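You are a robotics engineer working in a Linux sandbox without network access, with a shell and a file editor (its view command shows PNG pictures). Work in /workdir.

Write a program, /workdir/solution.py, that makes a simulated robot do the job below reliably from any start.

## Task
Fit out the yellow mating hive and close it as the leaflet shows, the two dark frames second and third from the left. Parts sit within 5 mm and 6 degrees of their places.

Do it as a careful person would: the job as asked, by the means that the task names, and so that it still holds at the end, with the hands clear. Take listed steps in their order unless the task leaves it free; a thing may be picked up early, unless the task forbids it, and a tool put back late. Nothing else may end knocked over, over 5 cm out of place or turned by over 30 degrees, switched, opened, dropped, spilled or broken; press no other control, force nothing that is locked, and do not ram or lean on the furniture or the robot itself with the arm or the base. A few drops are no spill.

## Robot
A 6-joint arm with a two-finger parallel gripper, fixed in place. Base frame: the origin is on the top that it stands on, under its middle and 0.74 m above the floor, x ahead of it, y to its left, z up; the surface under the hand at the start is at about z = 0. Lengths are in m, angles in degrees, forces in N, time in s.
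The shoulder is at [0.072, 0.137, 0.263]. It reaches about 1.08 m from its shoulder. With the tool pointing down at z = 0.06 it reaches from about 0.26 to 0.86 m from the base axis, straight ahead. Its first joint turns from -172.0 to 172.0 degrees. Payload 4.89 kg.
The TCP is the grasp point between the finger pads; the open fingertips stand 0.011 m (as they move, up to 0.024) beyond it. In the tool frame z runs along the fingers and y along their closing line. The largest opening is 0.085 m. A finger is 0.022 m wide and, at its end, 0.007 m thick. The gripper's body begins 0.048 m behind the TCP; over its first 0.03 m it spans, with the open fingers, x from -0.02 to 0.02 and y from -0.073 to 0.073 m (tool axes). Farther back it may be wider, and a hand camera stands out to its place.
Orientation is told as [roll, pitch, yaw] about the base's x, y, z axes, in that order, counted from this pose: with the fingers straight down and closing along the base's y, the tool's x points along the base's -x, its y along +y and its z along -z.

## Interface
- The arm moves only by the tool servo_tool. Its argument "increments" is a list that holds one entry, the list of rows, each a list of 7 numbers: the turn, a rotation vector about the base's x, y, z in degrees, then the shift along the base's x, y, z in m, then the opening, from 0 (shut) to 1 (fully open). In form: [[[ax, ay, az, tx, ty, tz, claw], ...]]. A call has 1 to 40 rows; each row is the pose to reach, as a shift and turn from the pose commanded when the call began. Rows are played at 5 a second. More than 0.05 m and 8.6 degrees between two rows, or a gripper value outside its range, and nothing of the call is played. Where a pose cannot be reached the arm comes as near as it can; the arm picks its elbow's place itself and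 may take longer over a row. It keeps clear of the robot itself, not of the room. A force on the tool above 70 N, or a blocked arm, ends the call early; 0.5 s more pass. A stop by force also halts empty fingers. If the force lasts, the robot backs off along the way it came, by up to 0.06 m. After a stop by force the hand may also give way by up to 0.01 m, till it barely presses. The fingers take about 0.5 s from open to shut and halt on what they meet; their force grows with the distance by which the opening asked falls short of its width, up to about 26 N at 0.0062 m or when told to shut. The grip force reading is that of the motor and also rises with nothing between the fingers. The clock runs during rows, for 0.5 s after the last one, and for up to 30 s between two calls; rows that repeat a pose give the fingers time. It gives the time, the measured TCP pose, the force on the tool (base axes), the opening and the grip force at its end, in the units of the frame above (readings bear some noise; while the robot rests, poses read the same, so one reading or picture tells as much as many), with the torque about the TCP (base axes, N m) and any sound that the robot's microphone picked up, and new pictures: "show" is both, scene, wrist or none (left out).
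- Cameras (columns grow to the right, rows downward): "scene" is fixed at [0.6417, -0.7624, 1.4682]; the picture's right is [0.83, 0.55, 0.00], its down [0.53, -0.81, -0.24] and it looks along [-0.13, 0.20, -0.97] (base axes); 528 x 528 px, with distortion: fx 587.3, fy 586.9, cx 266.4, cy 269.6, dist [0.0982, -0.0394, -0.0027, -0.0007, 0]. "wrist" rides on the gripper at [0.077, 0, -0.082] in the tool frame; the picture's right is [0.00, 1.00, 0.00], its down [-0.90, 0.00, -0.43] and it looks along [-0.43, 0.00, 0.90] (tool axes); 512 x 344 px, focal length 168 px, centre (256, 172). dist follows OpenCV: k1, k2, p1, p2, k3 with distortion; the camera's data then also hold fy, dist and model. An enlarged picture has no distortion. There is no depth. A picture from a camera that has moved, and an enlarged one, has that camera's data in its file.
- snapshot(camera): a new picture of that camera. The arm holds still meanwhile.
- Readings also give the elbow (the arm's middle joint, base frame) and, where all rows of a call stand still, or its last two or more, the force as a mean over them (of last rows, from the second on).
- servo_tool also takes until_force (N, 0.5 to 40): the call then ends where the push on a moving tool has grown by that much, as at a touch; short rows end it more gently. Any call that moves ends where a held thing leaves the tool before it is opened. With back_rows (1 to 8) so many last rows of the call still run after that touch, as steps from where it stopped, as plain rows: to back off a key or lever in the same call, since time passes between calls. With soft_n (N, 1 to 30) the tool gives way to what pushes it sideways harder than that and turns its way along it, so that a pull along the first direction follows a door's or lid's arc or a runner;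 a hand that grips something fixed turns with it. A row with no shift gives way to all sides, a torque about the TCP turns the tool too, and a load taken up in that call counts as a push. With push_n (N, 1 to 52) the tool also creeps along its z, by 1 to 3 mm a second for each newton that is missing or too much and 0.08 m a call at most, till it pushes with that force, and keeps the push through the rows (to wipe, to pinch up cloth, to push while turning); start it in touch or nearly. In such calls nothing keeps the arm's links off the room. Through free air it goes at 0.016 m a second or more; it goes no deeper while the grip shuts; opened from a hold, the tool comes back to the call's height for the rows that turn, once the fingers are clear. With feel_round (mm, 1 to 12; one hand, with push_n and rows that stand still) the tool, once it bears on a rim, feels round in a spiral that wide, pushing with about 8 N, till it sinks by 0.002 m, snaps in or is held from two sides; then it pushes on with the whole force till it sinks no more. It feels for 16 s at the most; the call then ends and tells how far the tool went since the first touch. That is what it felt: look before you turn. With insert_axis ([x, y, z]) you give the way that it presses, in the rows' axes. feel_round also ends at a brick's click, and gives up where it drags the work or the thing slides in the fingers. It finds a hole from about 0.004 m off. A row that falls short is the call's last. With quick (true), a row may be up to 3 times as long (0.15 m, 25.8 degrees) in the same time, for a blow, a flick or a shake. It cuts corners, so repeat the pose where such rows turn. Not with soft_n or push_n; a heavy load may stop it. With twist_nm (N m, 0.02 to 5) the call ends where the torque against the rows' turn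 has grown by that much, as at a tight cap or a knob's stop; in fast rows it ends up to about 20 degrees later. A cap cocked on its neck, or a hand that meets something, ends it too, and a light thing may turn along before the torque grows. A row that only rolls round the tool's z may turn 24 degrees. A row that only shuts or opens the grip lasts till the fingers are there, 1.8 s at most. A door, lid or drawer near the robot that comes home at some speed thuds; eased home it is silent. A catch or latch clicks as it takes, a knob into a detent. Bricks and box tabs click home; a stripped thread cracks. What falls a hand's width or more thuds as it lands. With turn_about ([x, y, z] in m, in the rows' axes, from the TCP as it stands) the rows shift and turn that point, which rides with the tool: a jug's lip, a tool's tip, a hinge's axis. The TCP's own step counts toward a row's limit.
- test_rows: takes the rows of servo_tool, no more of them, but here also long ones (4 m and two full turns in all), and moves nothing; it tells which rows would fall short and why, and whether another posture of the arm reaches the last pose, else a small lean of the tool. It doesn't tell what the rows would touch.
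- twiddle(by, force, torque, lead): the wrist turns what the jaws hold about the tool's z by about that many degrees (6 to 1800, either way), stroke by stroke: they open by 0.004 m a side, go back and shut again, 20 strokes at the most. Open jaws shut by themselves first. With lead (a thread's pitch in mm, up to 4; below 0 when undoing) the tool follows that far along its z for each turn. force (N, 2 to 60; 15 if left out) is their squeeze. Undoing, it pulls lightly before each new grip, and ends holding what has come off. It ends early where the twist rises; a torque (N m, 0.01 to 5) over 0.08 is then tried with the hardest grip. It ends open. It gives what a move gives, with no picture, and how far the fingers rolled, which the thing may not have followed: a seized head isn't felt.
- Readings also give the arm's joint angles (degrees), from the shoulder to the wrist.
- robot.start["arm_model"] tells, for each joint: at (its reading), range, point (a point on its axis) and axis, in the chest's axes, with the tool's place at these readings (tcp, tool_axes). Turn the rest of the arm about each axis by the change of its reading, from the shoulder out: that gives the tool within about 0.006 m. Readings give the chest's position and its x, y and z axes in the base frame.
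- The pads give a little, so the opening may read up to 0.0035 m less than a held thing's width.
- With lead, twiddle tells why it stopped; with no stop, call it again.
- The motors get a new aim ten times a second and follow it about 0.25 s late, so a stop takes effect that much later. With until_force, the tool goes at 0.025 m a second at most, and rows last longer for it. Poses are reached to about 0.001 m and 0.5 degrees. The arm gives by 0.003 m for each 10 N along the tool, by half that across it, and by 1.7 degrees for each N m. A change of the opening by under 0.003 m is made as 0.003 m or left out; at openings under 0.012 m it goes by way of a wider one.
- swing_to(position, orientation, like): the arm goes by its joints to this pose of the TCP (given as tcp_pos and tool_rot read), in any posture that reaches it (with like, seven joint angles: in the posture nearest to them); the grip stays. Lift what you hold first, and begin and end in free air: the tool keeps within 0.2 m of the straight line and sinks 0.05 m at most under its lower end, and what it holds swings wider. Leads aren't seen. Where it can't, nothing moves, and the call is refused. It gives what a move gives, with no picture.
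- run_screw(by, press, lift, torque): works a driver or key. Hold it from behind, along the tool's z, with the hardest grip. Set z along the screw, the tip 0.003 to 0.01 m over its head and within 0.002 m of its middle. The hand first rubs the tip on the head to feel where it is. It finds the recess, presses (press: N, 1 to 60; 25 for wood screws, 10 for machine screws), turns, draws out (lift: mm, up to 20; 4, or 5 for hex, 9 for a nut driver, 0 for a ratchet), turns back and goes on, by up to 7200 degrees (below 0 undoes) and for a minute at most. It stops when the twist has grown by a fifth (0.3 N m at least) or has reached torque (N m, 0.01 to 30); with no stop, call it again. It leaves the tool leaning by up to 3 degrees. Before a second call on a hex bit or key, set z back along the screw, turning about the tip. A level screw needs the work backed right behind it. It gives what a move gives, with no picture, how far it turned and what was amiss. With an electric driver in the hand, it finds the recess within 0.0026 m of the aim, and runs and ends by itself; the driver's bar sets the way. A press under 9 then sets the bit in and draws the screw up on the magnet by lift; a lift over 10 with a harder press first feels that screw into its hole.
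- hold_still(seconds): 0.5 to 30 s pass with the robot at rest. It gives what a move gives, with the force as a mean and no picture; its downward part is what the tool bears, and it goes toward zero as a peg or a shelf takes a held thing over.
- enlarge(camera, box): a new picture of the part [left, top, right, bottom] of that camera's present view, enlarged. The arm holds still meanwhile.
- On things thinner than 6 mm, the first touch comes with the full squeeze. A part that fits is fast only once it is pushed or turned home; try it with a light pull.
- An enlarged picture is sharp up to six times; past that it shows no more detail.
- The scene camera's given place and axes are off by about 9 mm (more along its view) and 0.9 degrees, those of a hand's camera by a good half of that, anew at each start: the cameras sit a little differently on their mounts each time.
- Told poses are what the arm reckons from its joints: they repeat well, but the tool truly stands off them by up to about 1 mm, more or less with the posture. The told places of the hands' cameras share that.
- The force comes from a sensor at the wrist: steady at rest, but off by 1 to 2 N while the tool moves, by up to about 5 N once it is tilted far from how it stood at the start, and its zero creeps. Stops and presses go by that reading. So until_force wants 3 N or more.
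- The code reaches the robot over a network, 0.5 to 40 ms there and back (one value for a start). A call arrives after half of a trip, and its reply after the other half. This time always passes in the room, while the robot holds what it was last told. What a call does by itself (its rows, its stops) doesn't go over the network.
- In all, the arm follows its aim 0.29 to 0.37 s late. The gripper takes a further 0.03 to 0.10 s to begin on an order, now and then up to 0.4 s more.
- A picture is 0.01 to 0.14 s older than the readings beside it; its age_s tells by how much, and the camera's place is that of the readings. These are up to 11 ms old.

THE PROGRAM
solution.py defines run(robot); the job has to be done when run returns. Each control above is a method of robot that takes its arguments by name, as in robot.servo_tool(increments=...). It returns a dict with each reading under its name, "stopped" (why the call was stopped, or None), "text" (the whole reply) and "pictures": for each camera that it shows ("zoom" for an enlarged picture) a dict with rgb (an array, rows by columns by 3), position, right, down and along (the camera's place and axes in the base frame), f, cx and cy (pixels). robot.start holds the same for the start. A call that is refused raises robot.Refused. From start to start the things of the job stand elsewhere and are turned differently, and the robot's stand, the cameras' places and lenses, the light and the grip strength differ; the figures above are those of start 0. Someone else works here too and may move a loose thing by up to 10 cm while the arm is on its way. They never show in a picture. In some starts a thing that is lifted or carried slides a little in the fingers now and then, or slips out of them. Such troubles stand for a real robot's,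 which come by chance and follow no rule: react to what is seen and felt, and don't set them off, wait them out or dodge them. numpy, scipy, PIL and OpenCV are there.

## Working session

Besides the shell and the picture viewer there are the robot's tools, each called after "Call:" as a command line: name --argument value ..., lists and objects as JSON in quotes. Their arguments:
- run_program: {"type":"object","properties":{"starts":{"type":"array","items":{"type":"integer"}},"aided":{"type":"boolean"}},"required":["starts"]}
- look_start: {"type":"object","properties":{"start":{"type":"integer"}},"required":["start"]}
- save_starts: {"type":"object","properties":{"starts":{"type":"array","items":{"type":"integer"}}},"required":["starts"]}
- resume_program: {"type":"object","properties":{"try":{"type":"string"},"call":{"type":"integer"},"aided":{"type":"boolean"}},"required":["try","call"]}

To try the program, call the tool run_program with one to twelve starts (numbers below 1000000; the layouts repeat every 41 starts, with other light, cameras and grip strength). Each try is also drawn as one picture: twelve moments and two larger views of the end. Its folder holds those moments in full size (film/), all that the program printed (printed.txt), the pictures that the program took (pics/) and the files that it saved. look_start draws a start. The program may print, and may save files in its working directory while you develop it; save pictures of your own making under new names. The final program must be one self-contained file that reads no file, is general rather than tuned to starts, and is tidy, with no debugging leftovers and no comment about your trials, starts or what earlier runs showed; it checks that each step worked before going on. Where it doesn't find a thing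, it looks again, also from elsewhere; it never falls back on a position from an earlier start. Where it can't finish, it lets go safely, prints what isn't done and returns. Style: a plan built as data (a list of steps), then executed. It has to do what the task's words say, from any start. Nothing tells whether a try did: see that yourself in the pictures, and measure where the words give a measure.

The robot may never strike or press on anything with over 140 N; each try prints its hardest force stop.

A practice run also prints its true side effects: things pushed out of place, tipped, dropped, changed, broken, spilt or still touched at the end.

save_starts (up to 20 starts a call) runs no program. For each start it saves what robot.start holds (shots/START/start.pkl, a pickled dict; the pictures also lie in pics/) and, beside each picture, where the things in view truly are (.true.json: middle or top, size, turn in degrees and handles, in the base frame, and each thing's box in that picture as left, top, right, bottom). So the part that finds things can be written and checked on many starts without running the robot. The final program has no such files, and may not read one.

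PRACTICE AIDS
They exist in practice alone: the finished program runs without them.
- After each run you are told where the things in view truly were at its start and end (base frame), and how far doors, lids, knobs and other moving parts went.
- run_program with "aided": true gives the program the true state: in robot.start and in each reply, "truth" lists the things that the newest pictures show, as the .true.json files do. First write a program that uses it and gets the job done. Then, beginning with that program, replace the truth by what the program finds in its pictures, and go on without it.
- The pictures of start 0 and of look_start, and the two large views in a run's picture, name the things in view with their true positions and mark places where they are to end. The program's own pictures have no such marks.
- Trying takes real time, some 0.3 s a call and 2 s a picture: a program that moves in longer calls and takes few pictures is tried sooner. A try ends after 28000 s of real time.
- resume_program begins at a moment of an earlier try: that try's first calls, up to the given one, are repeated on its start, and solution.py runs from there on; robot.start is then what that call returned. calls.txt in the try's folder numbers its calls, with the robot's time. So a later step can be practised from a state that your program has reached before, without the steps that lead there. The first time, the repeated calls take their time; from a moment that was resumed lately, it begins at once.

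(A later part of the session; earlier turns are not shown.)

```bash
cd /workdir; cat src/a_head.py src/b_geom.py src/c_colours.py src/d_shapes.py
```

```text
"""Fit out the mating hive and close it, in the order of the leaflet.

Every part is found with the wrist camera, by matching a solid model to the colours and edges
in the pictures. Grasps are chosen with a model of the arm and hand, and parts are set down by
feel. PLAN, at the end of the file, lists the steps. Lengths are in m and angles in degrees,
but the solid models are written in mm.
"""
import itertools
from collections import namedtuple
from functools import cached_property, lru_cache

import cv2
import numpy as np
from scipy.linalg import block_diag
from scipy.ndimage import distance_transform_edt, maximum_filter, minimum_filter
from scipy.spatial import ConvexHull, Delaunay
from scipy.spatial.transform import Rotation, Slerp

MM = 0.001


class Trouble(Exception):
    """A step did not go as it should."""
# ---------------------------------------------------------------- poses and solids

def shift(x=0.0, y=0.0, z=0.0):
    pose = np.eye(4)
    pose[:3, 3] = x, y, z
    return pose


def turn(axis, degrees):
    i, j = {"x": (1, 2), "y": (2, 0), "z": (0, 1)}[axis]
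    c, s = np.cos(np.radians(degrees)), np.sin(np.radians(degrees))
    pose = np.eye(4)
    pose[i, i], pose[i, j], pose[j, i], pose[j, j] = c, -s, s, c
    return pose


def twist(step):
    """The pose made of a shift (the first three numbers) and a rotation vector in radians."""
    pose = shift(*step[:3])
    pose[:3, :3] = Rotation.from_rotvec(step[3:]).as_matrix()
    return pose


def inverse(pose):
    result = np.eye(4)
    result[:3, :3] = pose[:3, :3].T
    result[:3, 3] = -pose[:3, :3].T @ pose[:3, 3]
    return result


def apply(pose, points):
    return np.asarray(points, float) @ pose[:3, :3].T + pose[:3, 3]


def unit(vectors):
    return vectors / np.maximum(np.linalg.norm(vectors, axis=-1, keepdims=True), 1e-12)


def heading(vector):
    return np.degrees(np.arctan2(vector[1], vector[0]))


def angle_between(a, b):
    return np.degrees(np.arccos(np.clip(unit(np.asarray(a, float)) @ unit(np.asarray(b, float)), -1, 1)))


def rotation_between(a, b):
    """The rotation vector, in degrees about the base's axes, that turns pose a into pose b."""
    return Rotation.from_matrix(b[:3, :3] @ a[:3, :3].T).as_rotvec(degrees=True)


def box(colour, xs, ys, zs):
    return colour, np.array(list(itertools.product(xs, ys, zs)), float)


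def prism(colour, axis, span, outline):
    """A convex outline in the two other axes, drawn out along the given one."""
    return colour, np.array([np.insert(np.array(corner, float), "xyz".index(axis), end)
                             for end in span for corner in outline])


def drum(colour, rings, x=0.0, y=0.0, sides=24):
    """A round solid through (diameter, height) rings."""
    angles = np.arange(sides) * 2 * np.pi / sides
    return colour, np.array([(x + d / 2 * np.cos(a), y + d / 2 * np.sin(a), z) for d, z in rings for a in angles])


def both(low, high):
    """A span and its mirror image."""
    return (low, high), (-high, -low)


class Shape:
    """A union of coloured convex solids."""

    def __init__(self, solids):
        planes, colours, edges, self.first = [], [], [], []
        self.parts, self.solids = solids, [corners * MM for _, corners in solids]
        for (colour, _), corners in zip(solids, self.solids):
            faces = ConvexHull(corners).equations
            faces = faces[np.unique(np.round(faces * [1e3, 1e3, 1e3, 1e5]) + 0.0, axis=0, return_index=True)[1]]
            touches = (np.abs(corners @ faces[:, :3].T + faces[:, 3]) < 1e-6).astype(int)
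            edges += [(corners[i], corners[j]) for i, j in np.argwhere(np.triu(touches @ touches.T >= 2, 1))]
            self.first.append(len(colours))
            planes.append(faces)
            colours += [list(COLOURS).index(colour)] * len(faces)
        self.planes, self.colours, self.edges = np.vstack(planes), np.array(colours), np.array(edges)
        self.owners = np.searchsorted(self.first, np.arange(len(colours)), side="right") - 1
        self.corners = np.vstack(self.solids)
        self.low, self.high = self.corners.min(0), self.corners.max(0)
        self.middle = (self.low + self.high) / 2
        self.radius = np.linalg.norm(self.corners - self.middle, axis=1).max()
        self.wire = np.unique(self.along_edges(0.005, ends=True)[0].round(5), axis=0)
        self.cores = np.array([corners.mean(0) for corners in self.solids])

    def along_edges(self, spacing, ends=False):
        """Points along all edges, with the edges' directions."""
        start, run = self.edges[:, 0], self.edges[:, 1] - self.edges[:, 0]
        counts = np.maximum(1, np.round(np.linalg.norm(run, axis=1) / spacing)).astype(int)
        edge = np.repeat(np.arange(len(run)), counts + ends)
        rank = np.arange(len(edge)) - np.searchsorted(edge, edge)
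        share = (rank + (0 if ends else 0.5)) / counts[edge]
        return start[edge] + run[edge] * share[:, None], unit(run[edge])

    def cast(self, origins, rays):
        """How far each ray goes till it meets the shape, and the face that it meets."""
        slope = rays @ self.planes[:, :3].T
        slope[np.abs(slope) < 1e-9] = 1e-9
        reach = -(origins @ self.planes[:, :3].T + self.planes[:, 3]) / slope
        entries = np.where(slope < 0, reach, -np.inf)
        enter = np.maximum.reduceat(entries, self.first, axis=1)
        leave = np.minimum.reduceat(np.where(slope > 0, reach, np.inf), self.first, axis=1)
        enter[(enter > leave) | (enter <= 0)] = np.inf
        return enter.min(1), np.where(self.owners == enter.argmin(1)[:, None], entries, -np.inf).argmax(1)

    def outline(self, origin, spacing):
        """The edges that show from `origin`: points, the way across, and the colour on each side (-1 beyond)."""
        points, directions = self.along_edges(spacing)
        ranges = np.linalg.norm(points - origin, axis=1)
        across = unit(np.cross(points - origin, directions))
        shows, adjoins, faces = True, False, []
        for side in (-8e-5, 8e-5):
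            reach, face = self.cast(origin, unit(points + side * across - origin))
            in_plane = np.abs((points * self.planes[face, :3]).sum(1) + self.planes[face, 3]) < 2e-5
            here = in_plane & (np.abs(reach - ranges) < 0.002)
            shows, adjoins = shows & (here | (reach > ranges)), adjoins | here
            faces.append(np.where(np.isfinite(reach), face, -1))
        faces = np.column_stack(faces)
        colours = np.where(faces < 0, -1, self.colours[faces])
        smooth = (colours[:, 0] == colours[:, 1]) & (self.planes[faces, :3].prod(1).sum(1) > 0.88)
        keep = shows & adjoins & ~smooth
        return points[keep], across[keep], colours[keep]

    def distance(self, points):
        """A lower bound on each point's distance from the shape, negative inside it."""
        heights = points @ self.planes[:, :3].T + self.planes[:, 3]
        return np.maximum.reduceat(heights, self.first, axis=1).min(1)


def joined(bodies):
    """One shape made of several (shape, pose) bodies."""
    return Shape([(colour, apply(pose, corners * MM) / MM) for shape, pose in bodies for colour, corners in shape.parts])


def gap(shape_a, pose_a, shape_b, pose_b, enough=0.02):
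    """The clearance between two shapes, counted up to `enough`."""
    least = enough
    relative = inverse(pose_b) @ pose_a
    corners = apply(relative, shape_a.corners)
    if (corners.min(0) > shape_b.high + enough).any() or (corners.max(0) < shape_b.low - enough).any():
        return least
    for points, shape in ((apply(relative, shape_a.wire), shape_b), (apply(inverse(relative), shape_b.wire), shape_a)):
        near = ((points > shape.low - enough) & (points < shape.high + enough)).all(1)
        if near.any():
            least = min(least, shape.distance(points[near]).min())
    return least


def overlap(shape_a, pose_a, shape_b, pose_b):
    """Whether two shapes run into each other by more than errors of sight account for."""
    return (gap(shape_a, pose_a, shape_b, pose_b, MM) < -0.0045
            or shape_b.distance(apply(inverse(pose_b) @ pose_a, shape_a.cores)).min() < -0.003)


# ---------------------------------------------------------------- colours

# Each colour: how much it scatters, and its RGB values from shade to full light.
COLOURS = {
    "table": (1.0, [(82, 70, 52), (222, 205, 181)]),
    "white": (1.0, [(71, 70, 60), (252, 250, 236), (255, 255, 255)]),
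    "black": (1.2, [(0, 0, 0), (45, 48, 48)]),
    "dark": (1.0, [(26, 16, 2), (50, 35, 12), (84, 65, 37), (110, 90, 62)]),
    "brown": (1.2, [(58, 35, 3), (95, 60, 18), (145, 100, 50)]),
    "comb": (1.0, [(31, 16, 0), (73, 51, 13)]),
    "pale": (1.3, [(62, 45, 6), (108, 80, 24), (143, 112, 52), (170, 145, 97), (250, 220, 158)]),
    "cork": (1.2, [(127, 95, 43), (153, 120, 68), (180, 140, 81), (203, 157, 90)]),
    "wax": (1.6, [(71, 55, 3), (132, 105, 17), (173, 143, 50)]),
    "yellow": (1.5, [(82, 58, 1), (140, 108, 6), (190, 152, 20), (230, 192, 48)]),
    "orange": (1.8, [(48, 22, 0), (135, 86, 9), (209, 133, 19), (250, 170, 35)]),
    "red": (3.5, [(80, 14, 2), (148, 39, 21), (173, 54, 40), (186, 91, 86)]),
    "green": (1.5, [(0, 10, 0), (0, 27, 4), (28, 69, 27), (74, 132, 86)]),
    "pine": (1.3, [(12, 30, 5), (33, 64, 38), (53, 90, 66), (102, 127, 112)]),
    "blue": (1.3, [(28, 33, 30), (70, 76, 76), (146, 161, 168), (181, 197, 203)]),
    "cloth": (3.0, [(20, 59, 83), (62, 110, 143), (96, 152, 194)]),
}
TABLE_TINT = np.array([167, 155, 136])
COLOUR_AXES = np.array([[0, 1, 0], [0, 1, -1], [1, -1, 0]]) / np.array([[14.0], [6.0], [4.0]])


def likeness(rgb):
    """How like each of the colours each RGB value is, from 0 to 1."""
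    seen = (rgb @ COLOUR_AXES.T).astype(np.float32)
    result = np.zeros((len(seen), len(COLOURS)), np.float32)
    for number, (scatter, shades) in enumerate(COLOURS.values()):
        shades = (shades @ COLOUR_AXES.T).astype(np.float32)
        for start, run in zip(shades, np.diff(shades, axis=0)):
            miss = seen - start - np.clip((seen - start) @ run / (run @ run), 0, 1)[:, None] * run
            result[:, number] = np.maximum(result[:, number], (1 + (miss ** 2).sum(1) / (3 * scatter ** 2)) ** -2.5)
    return result


def white_balance(rgb):
    """The gains that give the commonest light tint in a sample of pixels the colour of the table."""
    light = rgb[(rgb[:, 1] > 115) & (rgb.max(1) < 250) & (rgb.min(1) > 60)]
    wanted = np.log(TABLE_TINT / light)
    wanted -= wanted[:, [1]]
    trials = np.array([(r, 0, b) for r, b in itertools.product(np.arange(-0.12, 0.12, 0.006), repeat=2)])
    votes = [np.exp(-((wanted - trial) ** 2).sum(1) / 0.02 ** 2).sum() + 1 for trial in trials]
    return np.exp(trials[np.argmax(votes * np.exp(-(trials ** 2).sum(1) / 0.14 ** 2))])


def make_palette(gains):
    """For 64 levels of red, green and blue: the chance that a pixel shows each of the colours."""
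    levels = np.arange(64) * 4 + 1.5
    like = likeness(np.stack(np.meshgrid(levels, levels, levels, indexing="ij"), -1).reshape(-1, 3) * gains)
    second, best = np.sort(like, axis=1)[:, -2:, None].transpose(1, 0, 2)
    return like / (like + 0.5 * np.where(like == best, second, best) + 0.02)


# ---------------------------------------------------------------- what the things look like

NOTCHES = [-97.1 + 31.06 * i for i in range(5)]
EXCLUDER_NOTCH, FEEDER_X, ENTRANCE_X = 56.1, 91.0, -35.0
FLOOR_Z, RIM_Z, SPACER_Z, LEDGE_Z = 12.0, 98.0, 104.3, 110.6
BIG_HOLE_X, SMALL_HOLE_X = 90.0, -50.6


def hive_solids():
    """The hive body: x runs to the right for someone who faces the entrance, y away from them."""
    solids = [box("pale", (-125, 125), (-62.4, 62.4), (0, FLOOR_Z)),
              box("pale", (ENTRANCE_X - 50, ENTRANCE_X + 50), (-100, -62.4), (0, FLOOR_Z))]
    stops = [-113] + [x + side for x in NOTCHES for side in (-8.8, 8.8)]
    stops += [EXCLUDER_NOTCH - 6.8, EXCLUDER_NOTCH + 6.8, 113]
    for sign in (-1, 1):
        wall = sign * 52.1, sign * 62.4
        solids.append(box("yellow", (-115, 115), wall, (FLOOR_Z, RIM_Z)))
        solids.append(box("yellow", (sign * 115, sign * 125), (-62.4, 62.4), (FLOOR_Z, LEDGE_Z)))
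        lip = [(121.1, LEDGE_Z), (125, LEDGE_Z), (125, 117.8), (123.9, 117.8), (121.1, 114)]
        solids.append(prism("yellow", "y", (-62.4, 62.4), [(sign * x, z) for x, z in lip]))
        post = [(58.5, RIM_Z), (62.4, RIM_Z), (62.4, 117.8), (61.5, 117.8), (58.5, 114)]
        solids += [prism("yellow", "x", xs, [(sign * y, z) for y, z in post]) for xs in both(110, 121.1)]
        for a, b in zip(stops[::2], stops[1::2]):
            solids.append(prism("pale", "y", wall, [(a, RIM_Z), (b, RIM_Z), (b, 101), (b - 3, SPACER_Z),
                                                    (a + 3, SPACER_Z), (a, 101)]))
        guide = [(25.8, FLOOR_Z), (32.1, FLOOR_Z), (32.1, 48.3), (28.3, 48.3), (25.8, 45.5)]
        solids.append(prism("pale", "y", (-73.5, -62.4), [(ENTRANCE_X + sign * x, z) for x, z in guide]))
        solids.append(prism("pale", "x", (ENTRANCE_X + sign * 19, ENTRANCE_X + sign * 25.8),
                            [(-73.5, FLOOR_Z), (-69.4, FLOOR_Z), (-69.4, 45.5), (-72, 48.3), (-73.5, 48.3)]))
    colour, disc = drum("cloth", [(40, -62.9), (40, -62.4)], 60.2, 53, sides=16)
    return solids + [(colour, disc[:, [0, 2, 1]])]


def sheet_solids():
    """The leaflet's sheet, in strips; it leans back by 30 degrees."""
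    face = np.linspace((-96.8, 2.8), (53.3, 265.4), 4)
    return [prism("white", "x", (-210, 210), [a, b, b + (2.9, -1.6), a + (2.9, -1.6)]) for a, b in zip(face, face[1:])]


def rack_solids():
    solids = [box("dark", (-149, 149), (-249, 71), (0, 8))]
    for ys in both(51.5, 62):
        solids.append(box("dark", (-134, 134), ys, (79, 92)))
        solids += [box("dark", (x - 13.5, x + 13.5), ys, (92, 99)) for x in range(-90, 91, 45)]
        solids += [box("dark", xs, ys, (8, 99)) for xs in both(120, 134)]
    return solids


HIVE = Shape(hive_solids())
SHEET = Shape(sheet_solids())
LEAFLET = Shape(sheet_solids() + [box("white", (-210, 210), (-95, 96), (0, 4))]
                + [prism("white", "x", xs, [(-93, 4), (96, 4), (26, 213)]) for xs in both(124, 127)])
RACK = Shape(rack_solids())
TRAY = Shape([box("dark", (-149, 149), (-159.6, 159.6), (0, 8)), drum("dark", [(26, 8), (26, 53.5)], 35.5, 119, 16),
              drum("black", [(13, 53.5), (13, 53.6)], 35.5, 119, 16)]
             + [box("dark", (16, 75), (25 + a, 25 + b), (8, 25)) for a, b in both(3, 8.8)])
BASIN = Shape([box("white", (-140, 140), (-105, 105), (0, 5)), drum("cloth", [(150, 5), (130, 50)], sides=8)]
              + [box("white", (-145, 145), ys, (5, 98)) for ys in both(105, 111)]
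              + [box("white", xs, (-105, 105), (5, 98)) for xs in both(140, 146)])
STAND = Shape([box("black", (-140, 155), (-215, 150), (70, 100)), drum("black", [(260, 0), (260, 70)], sides=12),
               drum("black", [(150, 100), (130, 330)], 60, 0, 12), drum("black", [(90, 100), (90, 900)], -90, -160, 8)])
UPPER_LIMB = Shape([drum("white", [(120, -490), (120, 65)], 0, 138, 8), box("black", (-60, 60), (0, 205), (-485, -365))])
SLIDE = Shape([box("red", (-25, 25), (-4.8, 0), (9.4, 50)), box("red", (-7.5, 7.5), (-27.7, -4.8), (34.3, 50))]
              + [prism("red", "y", (-4.8, 0), [(k * 6, 9.4), (k * 25, 9.4), (k * 25, 1.5), (k * 23.5, 0), (k * 6, 0)])
                 for k in (-1, 1)])
FEEDER = Shape([box("green", (-20.5, 20.5), (-50, 50), (0, 3)), box("green", (-17.5, 17.5), (-5, 5), (3, 96))]
               + [box("green", xs, (-50, 50), (3, 60)) for xs in both(17.5, 20.5)]
               + [box("green", (-17.5, 17.5), ys, (3, 60)) for ys in both(47, 50)])
CANDY = Shape([box("white", (-14.2, 14.2), (-16.7, 16.7), (0, 89.7))])
EXCLUDER = Shape([box("blue", (-6, 6), (-60, 60), (82, 94)), box("blue", (-1.5, 1.5), (-50, 50), (0, 82))])
PALE_FRAME = Shape([box("pale", (-8, 8), (-60, 60), (76, 88)), box("pale", (-6, 6), (-49, 49), (0, 6)),
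                    box("wax", (-3, 3), (-43, 43), (6, 76))] + [box("pale", (-6, 6), ys, (6, 76)) for ys in both(43, 49)])
DARK_FRAME = Shape([box("brown", (-8, 8), (-60, 60), (76, 88)), box("comb", (-6, 6), (-49, 49), (0, 76))])
CROWN = Shape([box("pale", (-120, 120), (-57.5, 57.5), (0, 8)), box("brown", (-20, 34), (-8, 8), (8, 22)),
               drum("dark", [(24, -0.05), (24, 8.05)], BIG_HOLE_X, sides=16),
               drum("dark", [(14, -0.05), (14, 8.05)], SMALL_HOLE_X, sides=16)])
CORK = Shape([drum("cork", [(32, 6), (32, 19.5), (29.5, 21)]), drum("cork", [(21, 0), (22, 6)])])
CAGE = Shape([drum("orange", [(22, 44), (22, 56.5), (19, 58)]), drum("orange", [(12, 0), (12, 44)], sides=16)])
ROOF = Shape([box("pine", (-134, 134), (-71.5, 71.5), (0, 47)), box("pale", (-93, 93), (-9, 9), (47, 62))])

FULL_OPENING = 0.085


def fingertip(opening):
    """How far the fingertips stand beyond the TCP: they swing forward as they shut."""
    return np.sqrt(0.0571 ** 2 - (opening / 2 - 0.005) ** 2) - 0.0323


@lru_cache(maxsize=None)
def hand_shape(opening_mm):
    half, tip = opening_mm / 2, fingertip(opening_mm * MM) / MM
    solids = [box("black", (-30, 30), (-38, 38), (-100, -64)), drum("black", [(80, -150), (80, -100)], sides=12),
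              box("black", (40, 100), (-45, 45), (-120, -80))]
    for sign in (-1, 1):
        for width, outline in (
                (11, [(half, tip), (half + 7, tip), (half + 8, tip - 37.5), (half, tip - 37.5)]),
                (11, [(half + 7, tip - 8), (half + 12.5, tip - 10), (half + 30, tip - 50), (half + 1, tip - 50)]),
                (19.5, [(half + 2, tip - 41), (half + 14, tip - 41), (20, -82), (6, -76)]),
                (14, [(half + 29, tip - 48), (half + 16, tip - 52), (30, -92), (66 + half / 6, -92), (66 + half / 6, -70)])):
            solids.append(prism("black", "x", (-width, width), [(sign * y, z) for y, z in outline]))
    return Shape(solids)


def hand(opening):
    return hand_shape(round(opening / MM))
```

```bash
cd /workdir; cat src/e_sight.py src/f_search.py src/g_arm.py
```

```text
# ---------------------------------------------------------------- matching solids to pictures

class Camera:
    """What is learnt about the wrist camera: how it sits on its mount, and its colour cast."""

    def __init__(self, picture):
        self.size, self.focal = np.array(picture["rgb"].shape[1::-1]), picture["f"]
        self.correction, self.certainty = np.zeros(6), np.diag(np.array([6 * MM] * 3 + [0.012] * 3) ** -2.0)
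        self.palette = None

    def balance(self, views):
        """Learn the colour cast from the table top in these views."""
        ground = np.array([(r * np.cos(a), r * np.sin(a), 0) for r in np.arange(0.3, 0.95, 0.015)
                           for a in np.radians(np.arange(-80, 30, 1.5))])
        samples = [view.sample(view.project(ground)[None], 1)[0, view.frames(view.project(ground))] for view in views]
        self.palette = make_palette(white_balance(np.vstack(samples)))

    def chances(self, rgb, colours):
        """The chance that each pixel shows the colour of that number."""
        code = np.clip(rgb, 0, 255).astype(np.int32) >> 2
        return self.palette[code[..., 0] << 12 | code[..., 1] << 6 | code[..., 2], colours]


class View:
    """A picture, with the place it was taken from and the hand (and its load) in the foreground."""

    def __init__(self, picture, camera, foreground):
        self.camera, self.foreground, self.rgb = camera, foreground, picture["rgb"]
        self.focal, self.centre = picture["f"], np.array([picture["cx"], picture["cy"]]) - 0.5
        self.size = np.array(self.rgb.shape[1::-1])
        self.mount = shift(*picture["position"])
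        axes = np.column_stack([picture[axis] for axis in ("right", "down", "along")])
        self.mount[:3, :3] = Rotation.from_matrix(axes).as_matrix()
        self.blurs = {}

    @property
    def pose(self):
        return self.mount @ twist(self.camera.correction)

    def in_front_of(self, shape):
        return [body for body in self.foreground if body[0] is not shape]

    def project(self, points):
        local = apply(inverse(self.pose), points)
        return self.centre + self.focal * local[..., :2] / np.maximum(local[..., 2:], 1e-4)

    def frames(self, pixels, margin=3):
        return ((pixels > margin) & (pixels < self.size - 1 - margin)).all(-1)

    @cached_property
    def free_range(self):
        """For blocks of 8 by 8 pixels: how far the view is free of the foreground."""
        columns, rows = np.meshgrid(*(np.arange(0, size, 8) + 3.5 for size in self.size))
        rays = unit(np.column_stack([(np.column_stack([columns.ravel(), rows.ravel()]) - self.centre) / self.focal,
                                     np.ones(rows.size)]))
        eyes = [(shape, inverse(pose) @ self.pose) for shape, pose in self.foreground]
        ranges = np.min([shape.cast(eye[:3, 3], rays @ eye[:3, :3].T)[0] for shape, eye in eyes], axis=0)
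        return minimum_filter(ranges.reshape(rows.shape), 3)

    def shows(self, points, pixels):
        blocks = pixels.clip(0, self.size - 1).astype(int) // 8
        ranges = np.linalg.norm(points - self.mount[:3, 3], axis=-1)
        return self.frames(pixels) & (ranges < self.free_range[blocks[..., 1], blocks[..., 0]])

    def sample(self, pixels, blur):
        blur = round(max(blur, 0.6), 1)
        if blur not in self.blurs:
            self.blurs[blur] = cv2.GaussianBlur(self.rgb.astype(np.float32), (0, 0), blur)
        return cv2.remap(self.blurs[blur], pixels.astype(np.float32), None, cv2.INTER_CUBIC,
                         borderMode=cv2.BORDER_REPLICATE)


def unhidden(points, origin, bodies):
    """Which of the points show from `origin` past the (shape, pose) bodies."""
    free = np.ones(len(points), bool)
    ranges = np.linalg.norm(points - origin, axis=1)
    rays = unit(points - origin)
    for shape, pose in bodies:
        middle = apply(pose, shape.middle) - origin
        near = free & (np.linalg.norm(np.cross(rays, middle), axis=1) < shape.radius)
        if near.any():
            free[near] = shape.cast(apply(inverse(pose), origin), rays[near] @ pose[:3, :3])[0] > ranges[near] - MM
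    return free


def visible_edges(view, shape, pose, others):
    origin = view.pose[:3, 3]
    pixel = np.linalg.norm(apply(pose, shape.middle) - origin) / view.focal
    points, across, colours = shape.outline(apply(inverse(pose), origin), max(4 * pixel, shape.radius / 40))
    keep = view.frames(view.project(apply(pose, points)))
    keep[keep] = unhidden(apply(pose, points[keep]), origin, view.in_front_of(shape) + others)
    return points[keep], across[keep], colours[keep]


def seek_edges(view, pixels, normals, colours, width):
    """Along each normal: how far off an edge between the expected colours lies, how sure that is, and how well lit."""
    step = max(0.5, width / 4)
    offsets = step * np.arange(-14, 15)
    lines = pixels[:, None] + offsets[:, None] * normals[:, None]
    aside = 1.5 * step * normals[:, None, ::-1] * [1, -1]
    profile = sum(view.sample(lines + k * aside, 0.7 * step) for k in (-1, 0, 1)) / 3
    slope = np.linalg.norm(profile[:, 2:] - profile[:, :-2], axis=2)
    before, here, after = slope[:, 2:-4], slope[:, 3:-3], slope[:, 4:-2]
    at = offsets[4:-4] + step * np.clip(0.5 * (before - after) / np.minimum(before - 2 * here + after, -1e-6), -1, 1)
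    strength = np.where((here > before) & (here >= after), here ** 2 / (here ** 2 + 7 ** 2), 0)
    reach = int(np.clip(round(2 / step), 2, 4))
    agreement = 1.0
    for side, seen in enumerate((profile[:, 4 - reach:25 - reach], profile[:, 4 + reach:25 + reach])):
        chance = view.camera.chances(seen, colours[:, [side]].clip(0) + (colours[:, [side]] < 0) * colours[:, [1 - side]])
        agreement = agreement * np.where(colours[:, [side]] < 0, 1 - 0.75 * chance, 0.05 + 0.95 * chance)
    weights = strength * agreement * np.exp(-0.5 * (at / width) ** 2)
    light = np.clip((profile[:, 14 - reach:15 + reach].max((1, 2)) - 45) / 70, 0.08, 1)
    return (weights * at).sum(1) / (weights.sum(1) + 1e-9), weights.max(1), light


Match = namedtuple("Match", "pose quality support")


def fit(shape, pose, views, leeway, reach, others=(), axes=np.eye(3), calibrate=False):
    """Move the shape till its edges lie on those in the views.

    `leeway` is how far it may be off, in three shifts (mm) and three turns along and about `axes`;
    `reach` is how far edges are first looked for. With `calibrate`, the camera's mount is fitted too.
    """
    camera, others = views[0].camera, list(others)
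    prior = block_diag(np.diag(np.multiply(leeway, [MM] * 3 + [np.radians(1)] * 3) ** -2.0),
                       camera.certainty * (1 if calibrate else 1e10))
    moved = np.zeros(12)
    widths = list(np.geomspace(reach, 0.4 * MM, 2 + int(2.5 * np.log(reach / (0.4 * MM))))) + [0.4 * MM]
    for round_, width in enumerate([reach] + widths):
        if round_ % 3 == 0:
            edges = [visible_edges(view, shape, pose, others) for view in views]
        middle = apply(pose, shape.middle)
        normal, pull, scores = prior.copy(), -prior @ moved, [np.zeros((0, 2))]
        for view, (points, across, colours) in zip(views, edges):
            if len(points) < 4:
                continue
            points, across = apply(pose, points), across @ pose[:3, :3].T
            eye = view.pose
            pixel = np.linalg.norm(points - eye[:3, 3], axis=1).mean() / view.focal
            pixels = view.project(points)
            motion = (view.project(points + 1e-5 * across) - pixels) / 1e-5
            tangent = view.project(points + 1e-5 * np.cross(across, unit(points - eye[:3, 3]))) - pixels
            normals = unit(tangent[:, ::-1] * [1, -1])
            gain = (motion * normals).sum(1)
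            normals, gain = normals * np.sign(gain)[:, None], np.abs(gain)
            offsets, sure, light = seek_edges(view, pixels, normals, colours, max(width / pixel, 1.2))
            rows = np.hstack([across @ axes, np.cross(points - middle, across) @ axes,
                              -across @ eye[:3, :3], -np.cross(points - eye[:3, 3], across) @ eye[:3, :3]])
            noise = (0.6 * pixel) ** 2 + (0.3 * MM) ** 2 + (0.5 * width) ** 2
            weights = sure / (sure + 0.2) * min(1, 60 / len(points)) / noise
            normal += rows.T @ (rows * weights[:, None])
            pull += rows.T @ (weights * offsets / gain)
            scores.append(np.column_stack([sure * light, light])[colours[:, 0] != colours[:, 1]])
        step = np.linalg.solve(normal, pull)
        moved += step
        pose = shift(*middle) @ twist(np.concatenate([axes @ step[:3], axes @ step[3:6]])) @ shift(*-middle) @ pose
        if calibrate:
            camera.correction = camera.correction + step[6:]
            camera.certainty = np.linalg.inv(np.linalg.inv(normal)[6:, 6:])
    found, expected = np.vstack(scores).sum(0)
    return Match(pose, found / (expected + 5), expected)


# ---------------------------------------------------------------- searching the table top

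def resting(shape, attitude):
    """The pose of a shape in that attitude, with its middle over the origin and its foot at z = 0."""
    middle = apply(attitude, shape.middle)
    return shift(-middle[0], -middle[1], -apply(attitude, shape.corners)[:, 2].min()) @ attitude


def template(shape, pose, cell):
    """Weighted points that should show a colour, and points round the outline that should not."""
    count = int(shape.radius / cell) + 3
    grid = np.mgrid[-count:count + 1, -count:count + 1, 2:3].reshape(3, -1).T * [cell, cell, shape.radius]
    eyes = [shift(*apply(pose, shape.middle)) @ turn("z", azimuth) @ turn("x", lean)
            for azimuth, lean in [(0, 0)] + [(azimuth, 30) for azimuth in range(0, 360, 60)]]
    surface = []
    for eye in eyes:
        local = inverse(pose) @ eye
        reach, face = shape.cast(apply(local, grid), np.tile(-local[:3, 2], (len(grid), 1)))
        hit = np.isfinite(reach)
        surface.append(np.column_stack([apply(eye, grid[hit]) - reach[hit, None] * eye[:3, 2], shape.colours[face[hit]]]))
    top, around = surface[0], apply(eyes[0], grid)[:, :2]
    apart = np.linalg.norm(around[:, None] - top[:, :2], axis=2)
    ring = (apart.min(1) > 1.2 * cell) & (apart.min(1) < 2.6 * cell)
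    outside = np.column_stack([around[ring], top[apart[ring].argmin(1), 2:]])
    inside = top[apart[ring].min(0) < 3.7 * cell]
    groups = [np.random.default_rng(0).permutation(group)[:120] for group in (np.vstack(surface), inside, outside)]
    weights = [np.full(len(group), weight / len(group)) for group, weight in zip(groups, (0.5, 0.5, -0.7))]
    return np.vstack(groups)[:, :3], np.vstack(groups)[:, 3].astype(int), np.concatenate(weights)


def colour_slice(views, xs, ys, height, colour):
    """The chance of a colour at each point of a level plane, as a mean over the views."""
    plane = np.stack(np.broadcast_arrays(xs[:, None], ys, height), axis=-1)
    total, count = 0.0, 0.8
    for view in views:
        pixels = view.project(plane).clip(-9, 9999)
        shows = view.shows(plane, pixels)
        total, count = total + shows * view.camera.chances(view.sample(pixels, 0.7), colour), count + shows
    return (total / count).astype(np.float32)


def search(shape, attitudes, views, centre, span, floor, most):
    """The likeliest poses of a shape that rests at the height `floor`, within `span` of `centre`."""
    cell = np.clip(shape.radius / 13, 0.0025, 0.012)
    inner, margin = int(span / cell), int(shape.radius / cell) + 5
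    xs, ys = (middle + cell * np.arange(-inner - margin, inner + margin + 1) for middle in centre[:2])
    layer = lru_cache(None)(lambda level, colour: colour_slice(views, xs, ys, floor + level * 2 * cell, colour))
    found = []
    for attitude in attitudes:
        pose = resting(shape, attitude)
        points, colours, weights = template(shape, pose, cell)
        layers = [weight * layer(level, colour) for level, colour, weight
                  in zip(np.round(points[:, 2] / (2 * cell)), colours, weights)]
        yaws = np.arange(0, 360, 8)
        scores = np.zeros((len(yaws), 2 * inner + 1, 2 * inner + 1), np.float32)
        for score, yaw in zip(scores, yaws):
            for image, (i, j) in zip(layers, np.round(apply(turn("z", yaw), points)[:, :2] / cell).astype(int) + margin):
                score += image[i:i + 2 * inner + 1, j:j + 2 * inner + 1]
        peaks = np.argwhere((scores == maximum_filter(scores, (7, 9, 9), mode=("wrap", "nearest", "nearest"))) & (scores > 0.06))
        found += [(scores[k, i, j], shift(xs[i + margin], ys[j + margin], floor) @ turn("z", yaws[k]) @ pose)
                  for k, i, j in peaks]
    poses = []
    for _, pose in sorted(found, key=lambda item: -item[0]):
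        if len(poses) < most and all(misfit(shape, pose, other) > 1.7 * cell for other in poses):
            poses.append(pose)
    return poses


def misfit(shape, pose, other):
    """How far the shape in one pose sticks out of itself in the other; none for a turn that it is alike in."""
    return shape.distance(apply(inverse(other) @ pose, shape.corners)).max()


def cover(shape, pose, views, others=()):
    """How far the surface of a shape has its own colours in the views, from 0 to 1."""
    chances = [np.zeros(3)]
    for view in views:
        eye = view.pose[:3, 3]
        aims = np.random.default_rng(0).uniform(shape.low, shape.high, (150, 3))
        rays = unit(aims - apply(inverse(pose), eye))
        reach, face = shape.cast(apply(inverse(pose), eye), rays)
        hit = np.isfinite(reach)
        points, colours = eye + reach[hit, None] * rays[hit] @ pose[:3, :3].T, shape.colours[face[hit]]
        keep = view.frames(view.project(points)) & unhidden(points, eye, view.in_front_of(shape) + list(others))
        if keep.any():
            chances.append(view.camera.chances(view.sample(view.project(points[keep])[None], 0.7)[0], colours[keep]))
    return np.concatenate(chances).mean()


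# ---------------------------------------------------------------- the arm

HUB = np.array([0.06, 0.0, 0.263])
UPPER_ARM, FOREARM, SIDE_STEP, WRIST_STEP, TOOL_LENGTH = 0.425, 0.392, 0.134, 0.1, 0.242
JOINT_LIMITS = np.array([(-165, 165), (-85, 105), (16, 158), (-55, 260), (20, 160), (-170, 170)]).T
DOWN = turn("y", 180)
CAMERA_IN_TOOL = shift(0.077, 0, -0.082) @ turn("y", -25.5) @ turn("z", 90)


def arm_frames(joints):
    """The frames of the shoulder, elbow, wrist, wrist centre and tool."""
    shoulder = shift(*HUB) @ turn("z", joints[0])
    elbow = shoulder @ turn("y", joints[1]) @ shift(z=UPPER_ARM)
    wrist = elbow @ turn("y", joints[2]) @ shift(z=FOREARM) @ turn("y", -joints[3])
    centre = wrist @ shift(WRIST_STEP, SIDE_STEP)
    tool = centre @ turn("x", 90 - joints[4]) @ turn("z", -joints[5]) @ DOWN @ shift(z=TOOL_LENGTH)
    return shoulder, elbow, wrist, centre, tool


def tool_pose(joints):
    return arm_frames(joints)[-1]


def joints_for(tool):
    """The joint angles that give this pose of the tool, or None."""
    centre = tool[:3, 3] - TOOL_LENGTH * tool[:3, 2] - HUB
    radius = np.hypot(*centre[:2])
    if radius < SIDE_STEP + 0.05:
        return None
    base = heading(centre) - np.degrees(np.arcsin(SIDE_STEP / radius))
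    axes = turn("z", -base) @ tool @ DOWN
    pitch, lean, roll = np.arctan2(axes[0, 2], axes[2, 2]), -np.arcsin(axes[1, 2]), np.arctan2(axes[1, 0], axes[1, 1])
    out = np.sqrt(radius ** 2 - SIDE_STEP ** 2) - WRIST_STEP * np.cos(pitch)
    up = centre[2] + WRIST_STEP * np.sin(pitch)
    bend = np.arccos(np.clip((out ** 2 + up ** 2 - UPPER_ARM ** 2 - FOREARM ** 2) / (2 * UPPER_ARM * FOREARM), -1, 1))
    lift = np.arctan2(out, up) - np.arctan2(FOREARM * np.sin(bend), UPPER_ARM + FOREARM * np.cos(bend))
    joints = np.array([base, *np.degrees([lift, bend, lift + bend - pitch, np.pi / 2 - lean, -roll])])
    return joints if ((joints > JOINT_LIMITS[0]) & (joints < JOINT_LIMITS[1])).all() else None


def limbs(joints):
    """The arm as capsules: end, end and radius."""
    shoulder, elbow, wrist, centre, tool = arm_frames(joints)
    ends = [(shoulder, (0, 0.06, 0), shoulder, (0, 0.158, 0), 0.064), (shoulder, (0, 0.138, 0), elbow, (0, 0.138, 0), 0.074),
            (elbow, (0, 0.007, 0), wrist, (0, 0.007, 0), 0.055), (wrist, (0, -0.03, 0), wrist, (0, 0.15, 0), 0.05),
            (centre, (-0.12, 0, 0), centre, (0.02, 0, 0), 0.05), (tool, (0, 0, -0.27), tool, (0, 0, -0.17), 0.05)]
    return [(apply(a, at_a), apply(b, at_b), radius) for a, at_a, b, at_b, radius in ends]


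def capsule_gap(points, start, end, radius):
    run = end - start
    along = np.clip((points - start) @ run / (run @ run), 0, 1)
    return np.sqrt(((points - start - along[:, None] * run) ** 2).sum(1).min()) - radius


class Room:
    """The (shape, pose) bodies that are to be kept clear of, with the table and the robot's stand."""

    ENOUGH = 0.03

    def __init__(self, bodies):
        self.bodies, self.sweeps = list(bodies) + [(STAND, np.eye(4))], {}
        self.wires = [apply(pose, shape.wire) for shape, pose in self.bodies]
        self.lows, self.highs = (np.array([end(wire, axis=0) for wire in self.wires]) for end in (np.min, np.max))

    def near(self, points, reach):
        return np.flatnonzero(((points.min(0) - reach < self.highs) & (points.max(0) + reach > self.lows)).all(1))

    def gap_to(self, shape, pose, enough=ENOUGH, table=True):
        corners = apply(pose, shape.corners)
        gaps = [gap(shape, pose, *self.bodies[i], enough) for i in self.near(corners, enough)]
        return min(gaps + [enough] + [corners[:, 2].min()] * table)

    def gap_to_arm(self, joints, carried=()):
        """The clearance of the arm from the bodies, and from what the wrist carries."""
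        least, tool = self.ENOUGH, tool_pose(joints)
        for number, (start, end, radius) in enumerate(limbs(joints)):
            wires = [self.wires[i] for i in self.near(np.array([start, end]), radius + self.ENOUGH)
                     if number > 1 or self.bodies[i][0] is not STAND]
            wires += [apply(tool @ pose, shape.wire[::3]) for shape, pose in carried if number < 3]
            least = min([least, min(start[2], end[2]) - radius] + [capsule_gap(wire, start, end, radius) for wire in wires])
        return least

    def shoulder_is_free(self, base):
        if base not in self.sweeps:
            self.sweeps[base] = self.gap_to_arm(np.array([base, -10, 70, 60, 90, 0])) > 0.002
        return self.sweeps[base]

    def clearance(self, joints, carried):
        """The clearance of the whole robot; that of the big limbs counts threefold."""
        tool = tool_pose(joints)
        return min([3 * self.gap_to_arm(joints, carried)] + [self.gap_to(shape, tool @ pose) for shape, pose in carried])

    def route(self, start, goal, carried):
        """Joint angles to pass through on a free way from start to goal, or None."""
        margin = min(0.02, *(self.clearance(end, carried) - 0.002 for end in (start, goal)))
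        raised = np.array([0, -1, 0, -1, 0, 0])
        tucked = [np.array([end[0], 0, 80, 80, 90, end[5]]) for end in (start, goal)]
        ways = [[start, goal]] + [[start, start + raised * angle, goal + raised * angle, goal] for angle in (8, 16, 28)]
        for way in ways + [[start, *tucked, goal]]:
            steps = np.vstack([np.linspace(a, b, int(np.abs(b - a).max() / 2) + 2) for a, b in zip(way, way[1:])])
            if all(self.clearance(joints, carried) > margin for joints in steps[::2]):
                return steps
        return None


class Arm:
    """Moves the robot and keeps its latest readings."""

    def __init__(self, robot):
        self.robot, self.opening = robot, FULL_OPENING
        self.note(robot.start)

    def note(self, reply):
        self.reply, self.width = reply, reply["grip_width"]
        self.pose = shift(*reply["tcp_pos"])
        self.pose[:3, :3] = Rotation.from_euler("xyz", reply["tool_rot"], degrees=True).as_matrix() @ DOWN[:3, :3]
        self.joints = np.delete(reply["joint angles"], 2)
        return reply.get("stopped")

    def play(self, poses, **guards):
        """Pass through the poses, one a row. Tells why the robot stopped on the way, if it did."""
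        origin, rows = self.pose, []
        for number, pose in enumerate(poses, 1):
            rows.append([*rotation_between(origin, pose), *(pose - origin)[:3, 3], self.opening / FULL_OPENING])
            if len(rows) == 40 or np.linalg.norm(rows[-1][:3]) > 150 or number == len(poses):
                stopped = self.note(self.robot.servo_tool(increments=[np.array(rows).tolist()], **guards))
                if stopped:
                    return stopped
                origin, rows = pose, []
        return None

    def follow(self, poses, speed, **guards):
        """Go along a chain of poses, easing in and out."""
        poses = [self.pose] + list(poses)
        lengths = [max(np.linalg.norm((b - a)[:3, 3]), np.linalg.norm(rotation_between(a, b)) / 200, 1e-6)
                   for a, b in zip(poses, poses[1:])]
        marks = np.concatenate([[0], np.cumsum(lengths)])
        count = int(marks[-1] / (speed * 0.2)) + (3 if speed > 0.03 else 1)
        paces = np.minimum(np.minimum(np.arange(1, count + 1), np.arange(count, 0, -1)), 3 if speed > 0.03 else 1)
        at = np.minimum(marks[-1] * np.cumsum(paces) / paces.sum(), marks[-1])
        rows = np.tile(np.eye(4), (count, 1, 1))
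        rows[:, :3, :3] = Slerp(marks, Rotation.from_matrix(np.array(poses)[:, :3, :3]))(at).as_matrix()
        rows[:, :3, 3] = np.column_stack([np.interp(at, marks, np.array(poses)[:, axis, 3]) for axis in range(3)])
        return self.play([*rows, rows[-1]], **guards)

    def move(self, pose, speed=0.08, **guards):
        return self.follow([pose], speed, **guards)

    def swing(self, steps, speed=0.17):
        stopped = self.follow([tool_pose(joints) for joints in steps[1:]], speed)
        if stopped:
            raise Trouble(f"the arm was stopped on its way ({stopped})")

    def set_fingers(self, opening):
        self.opening = float(np.clip(opening, 0, FULL_OPENING))
        return self.play([self.pose] * 3)

    def straighten_wrist(self):
        """Bring the wrist to the posture that joints_for plans with."""
        if self.joints[4] < 0:
            like = np.insert(joints_for(self.pose), 2, 0).tolist()
            self.note(self.robot.swing_to(position=self.pose[:3, 3].tolist(), orientation=list(self.reply["tool_rot"]), like=like))
```

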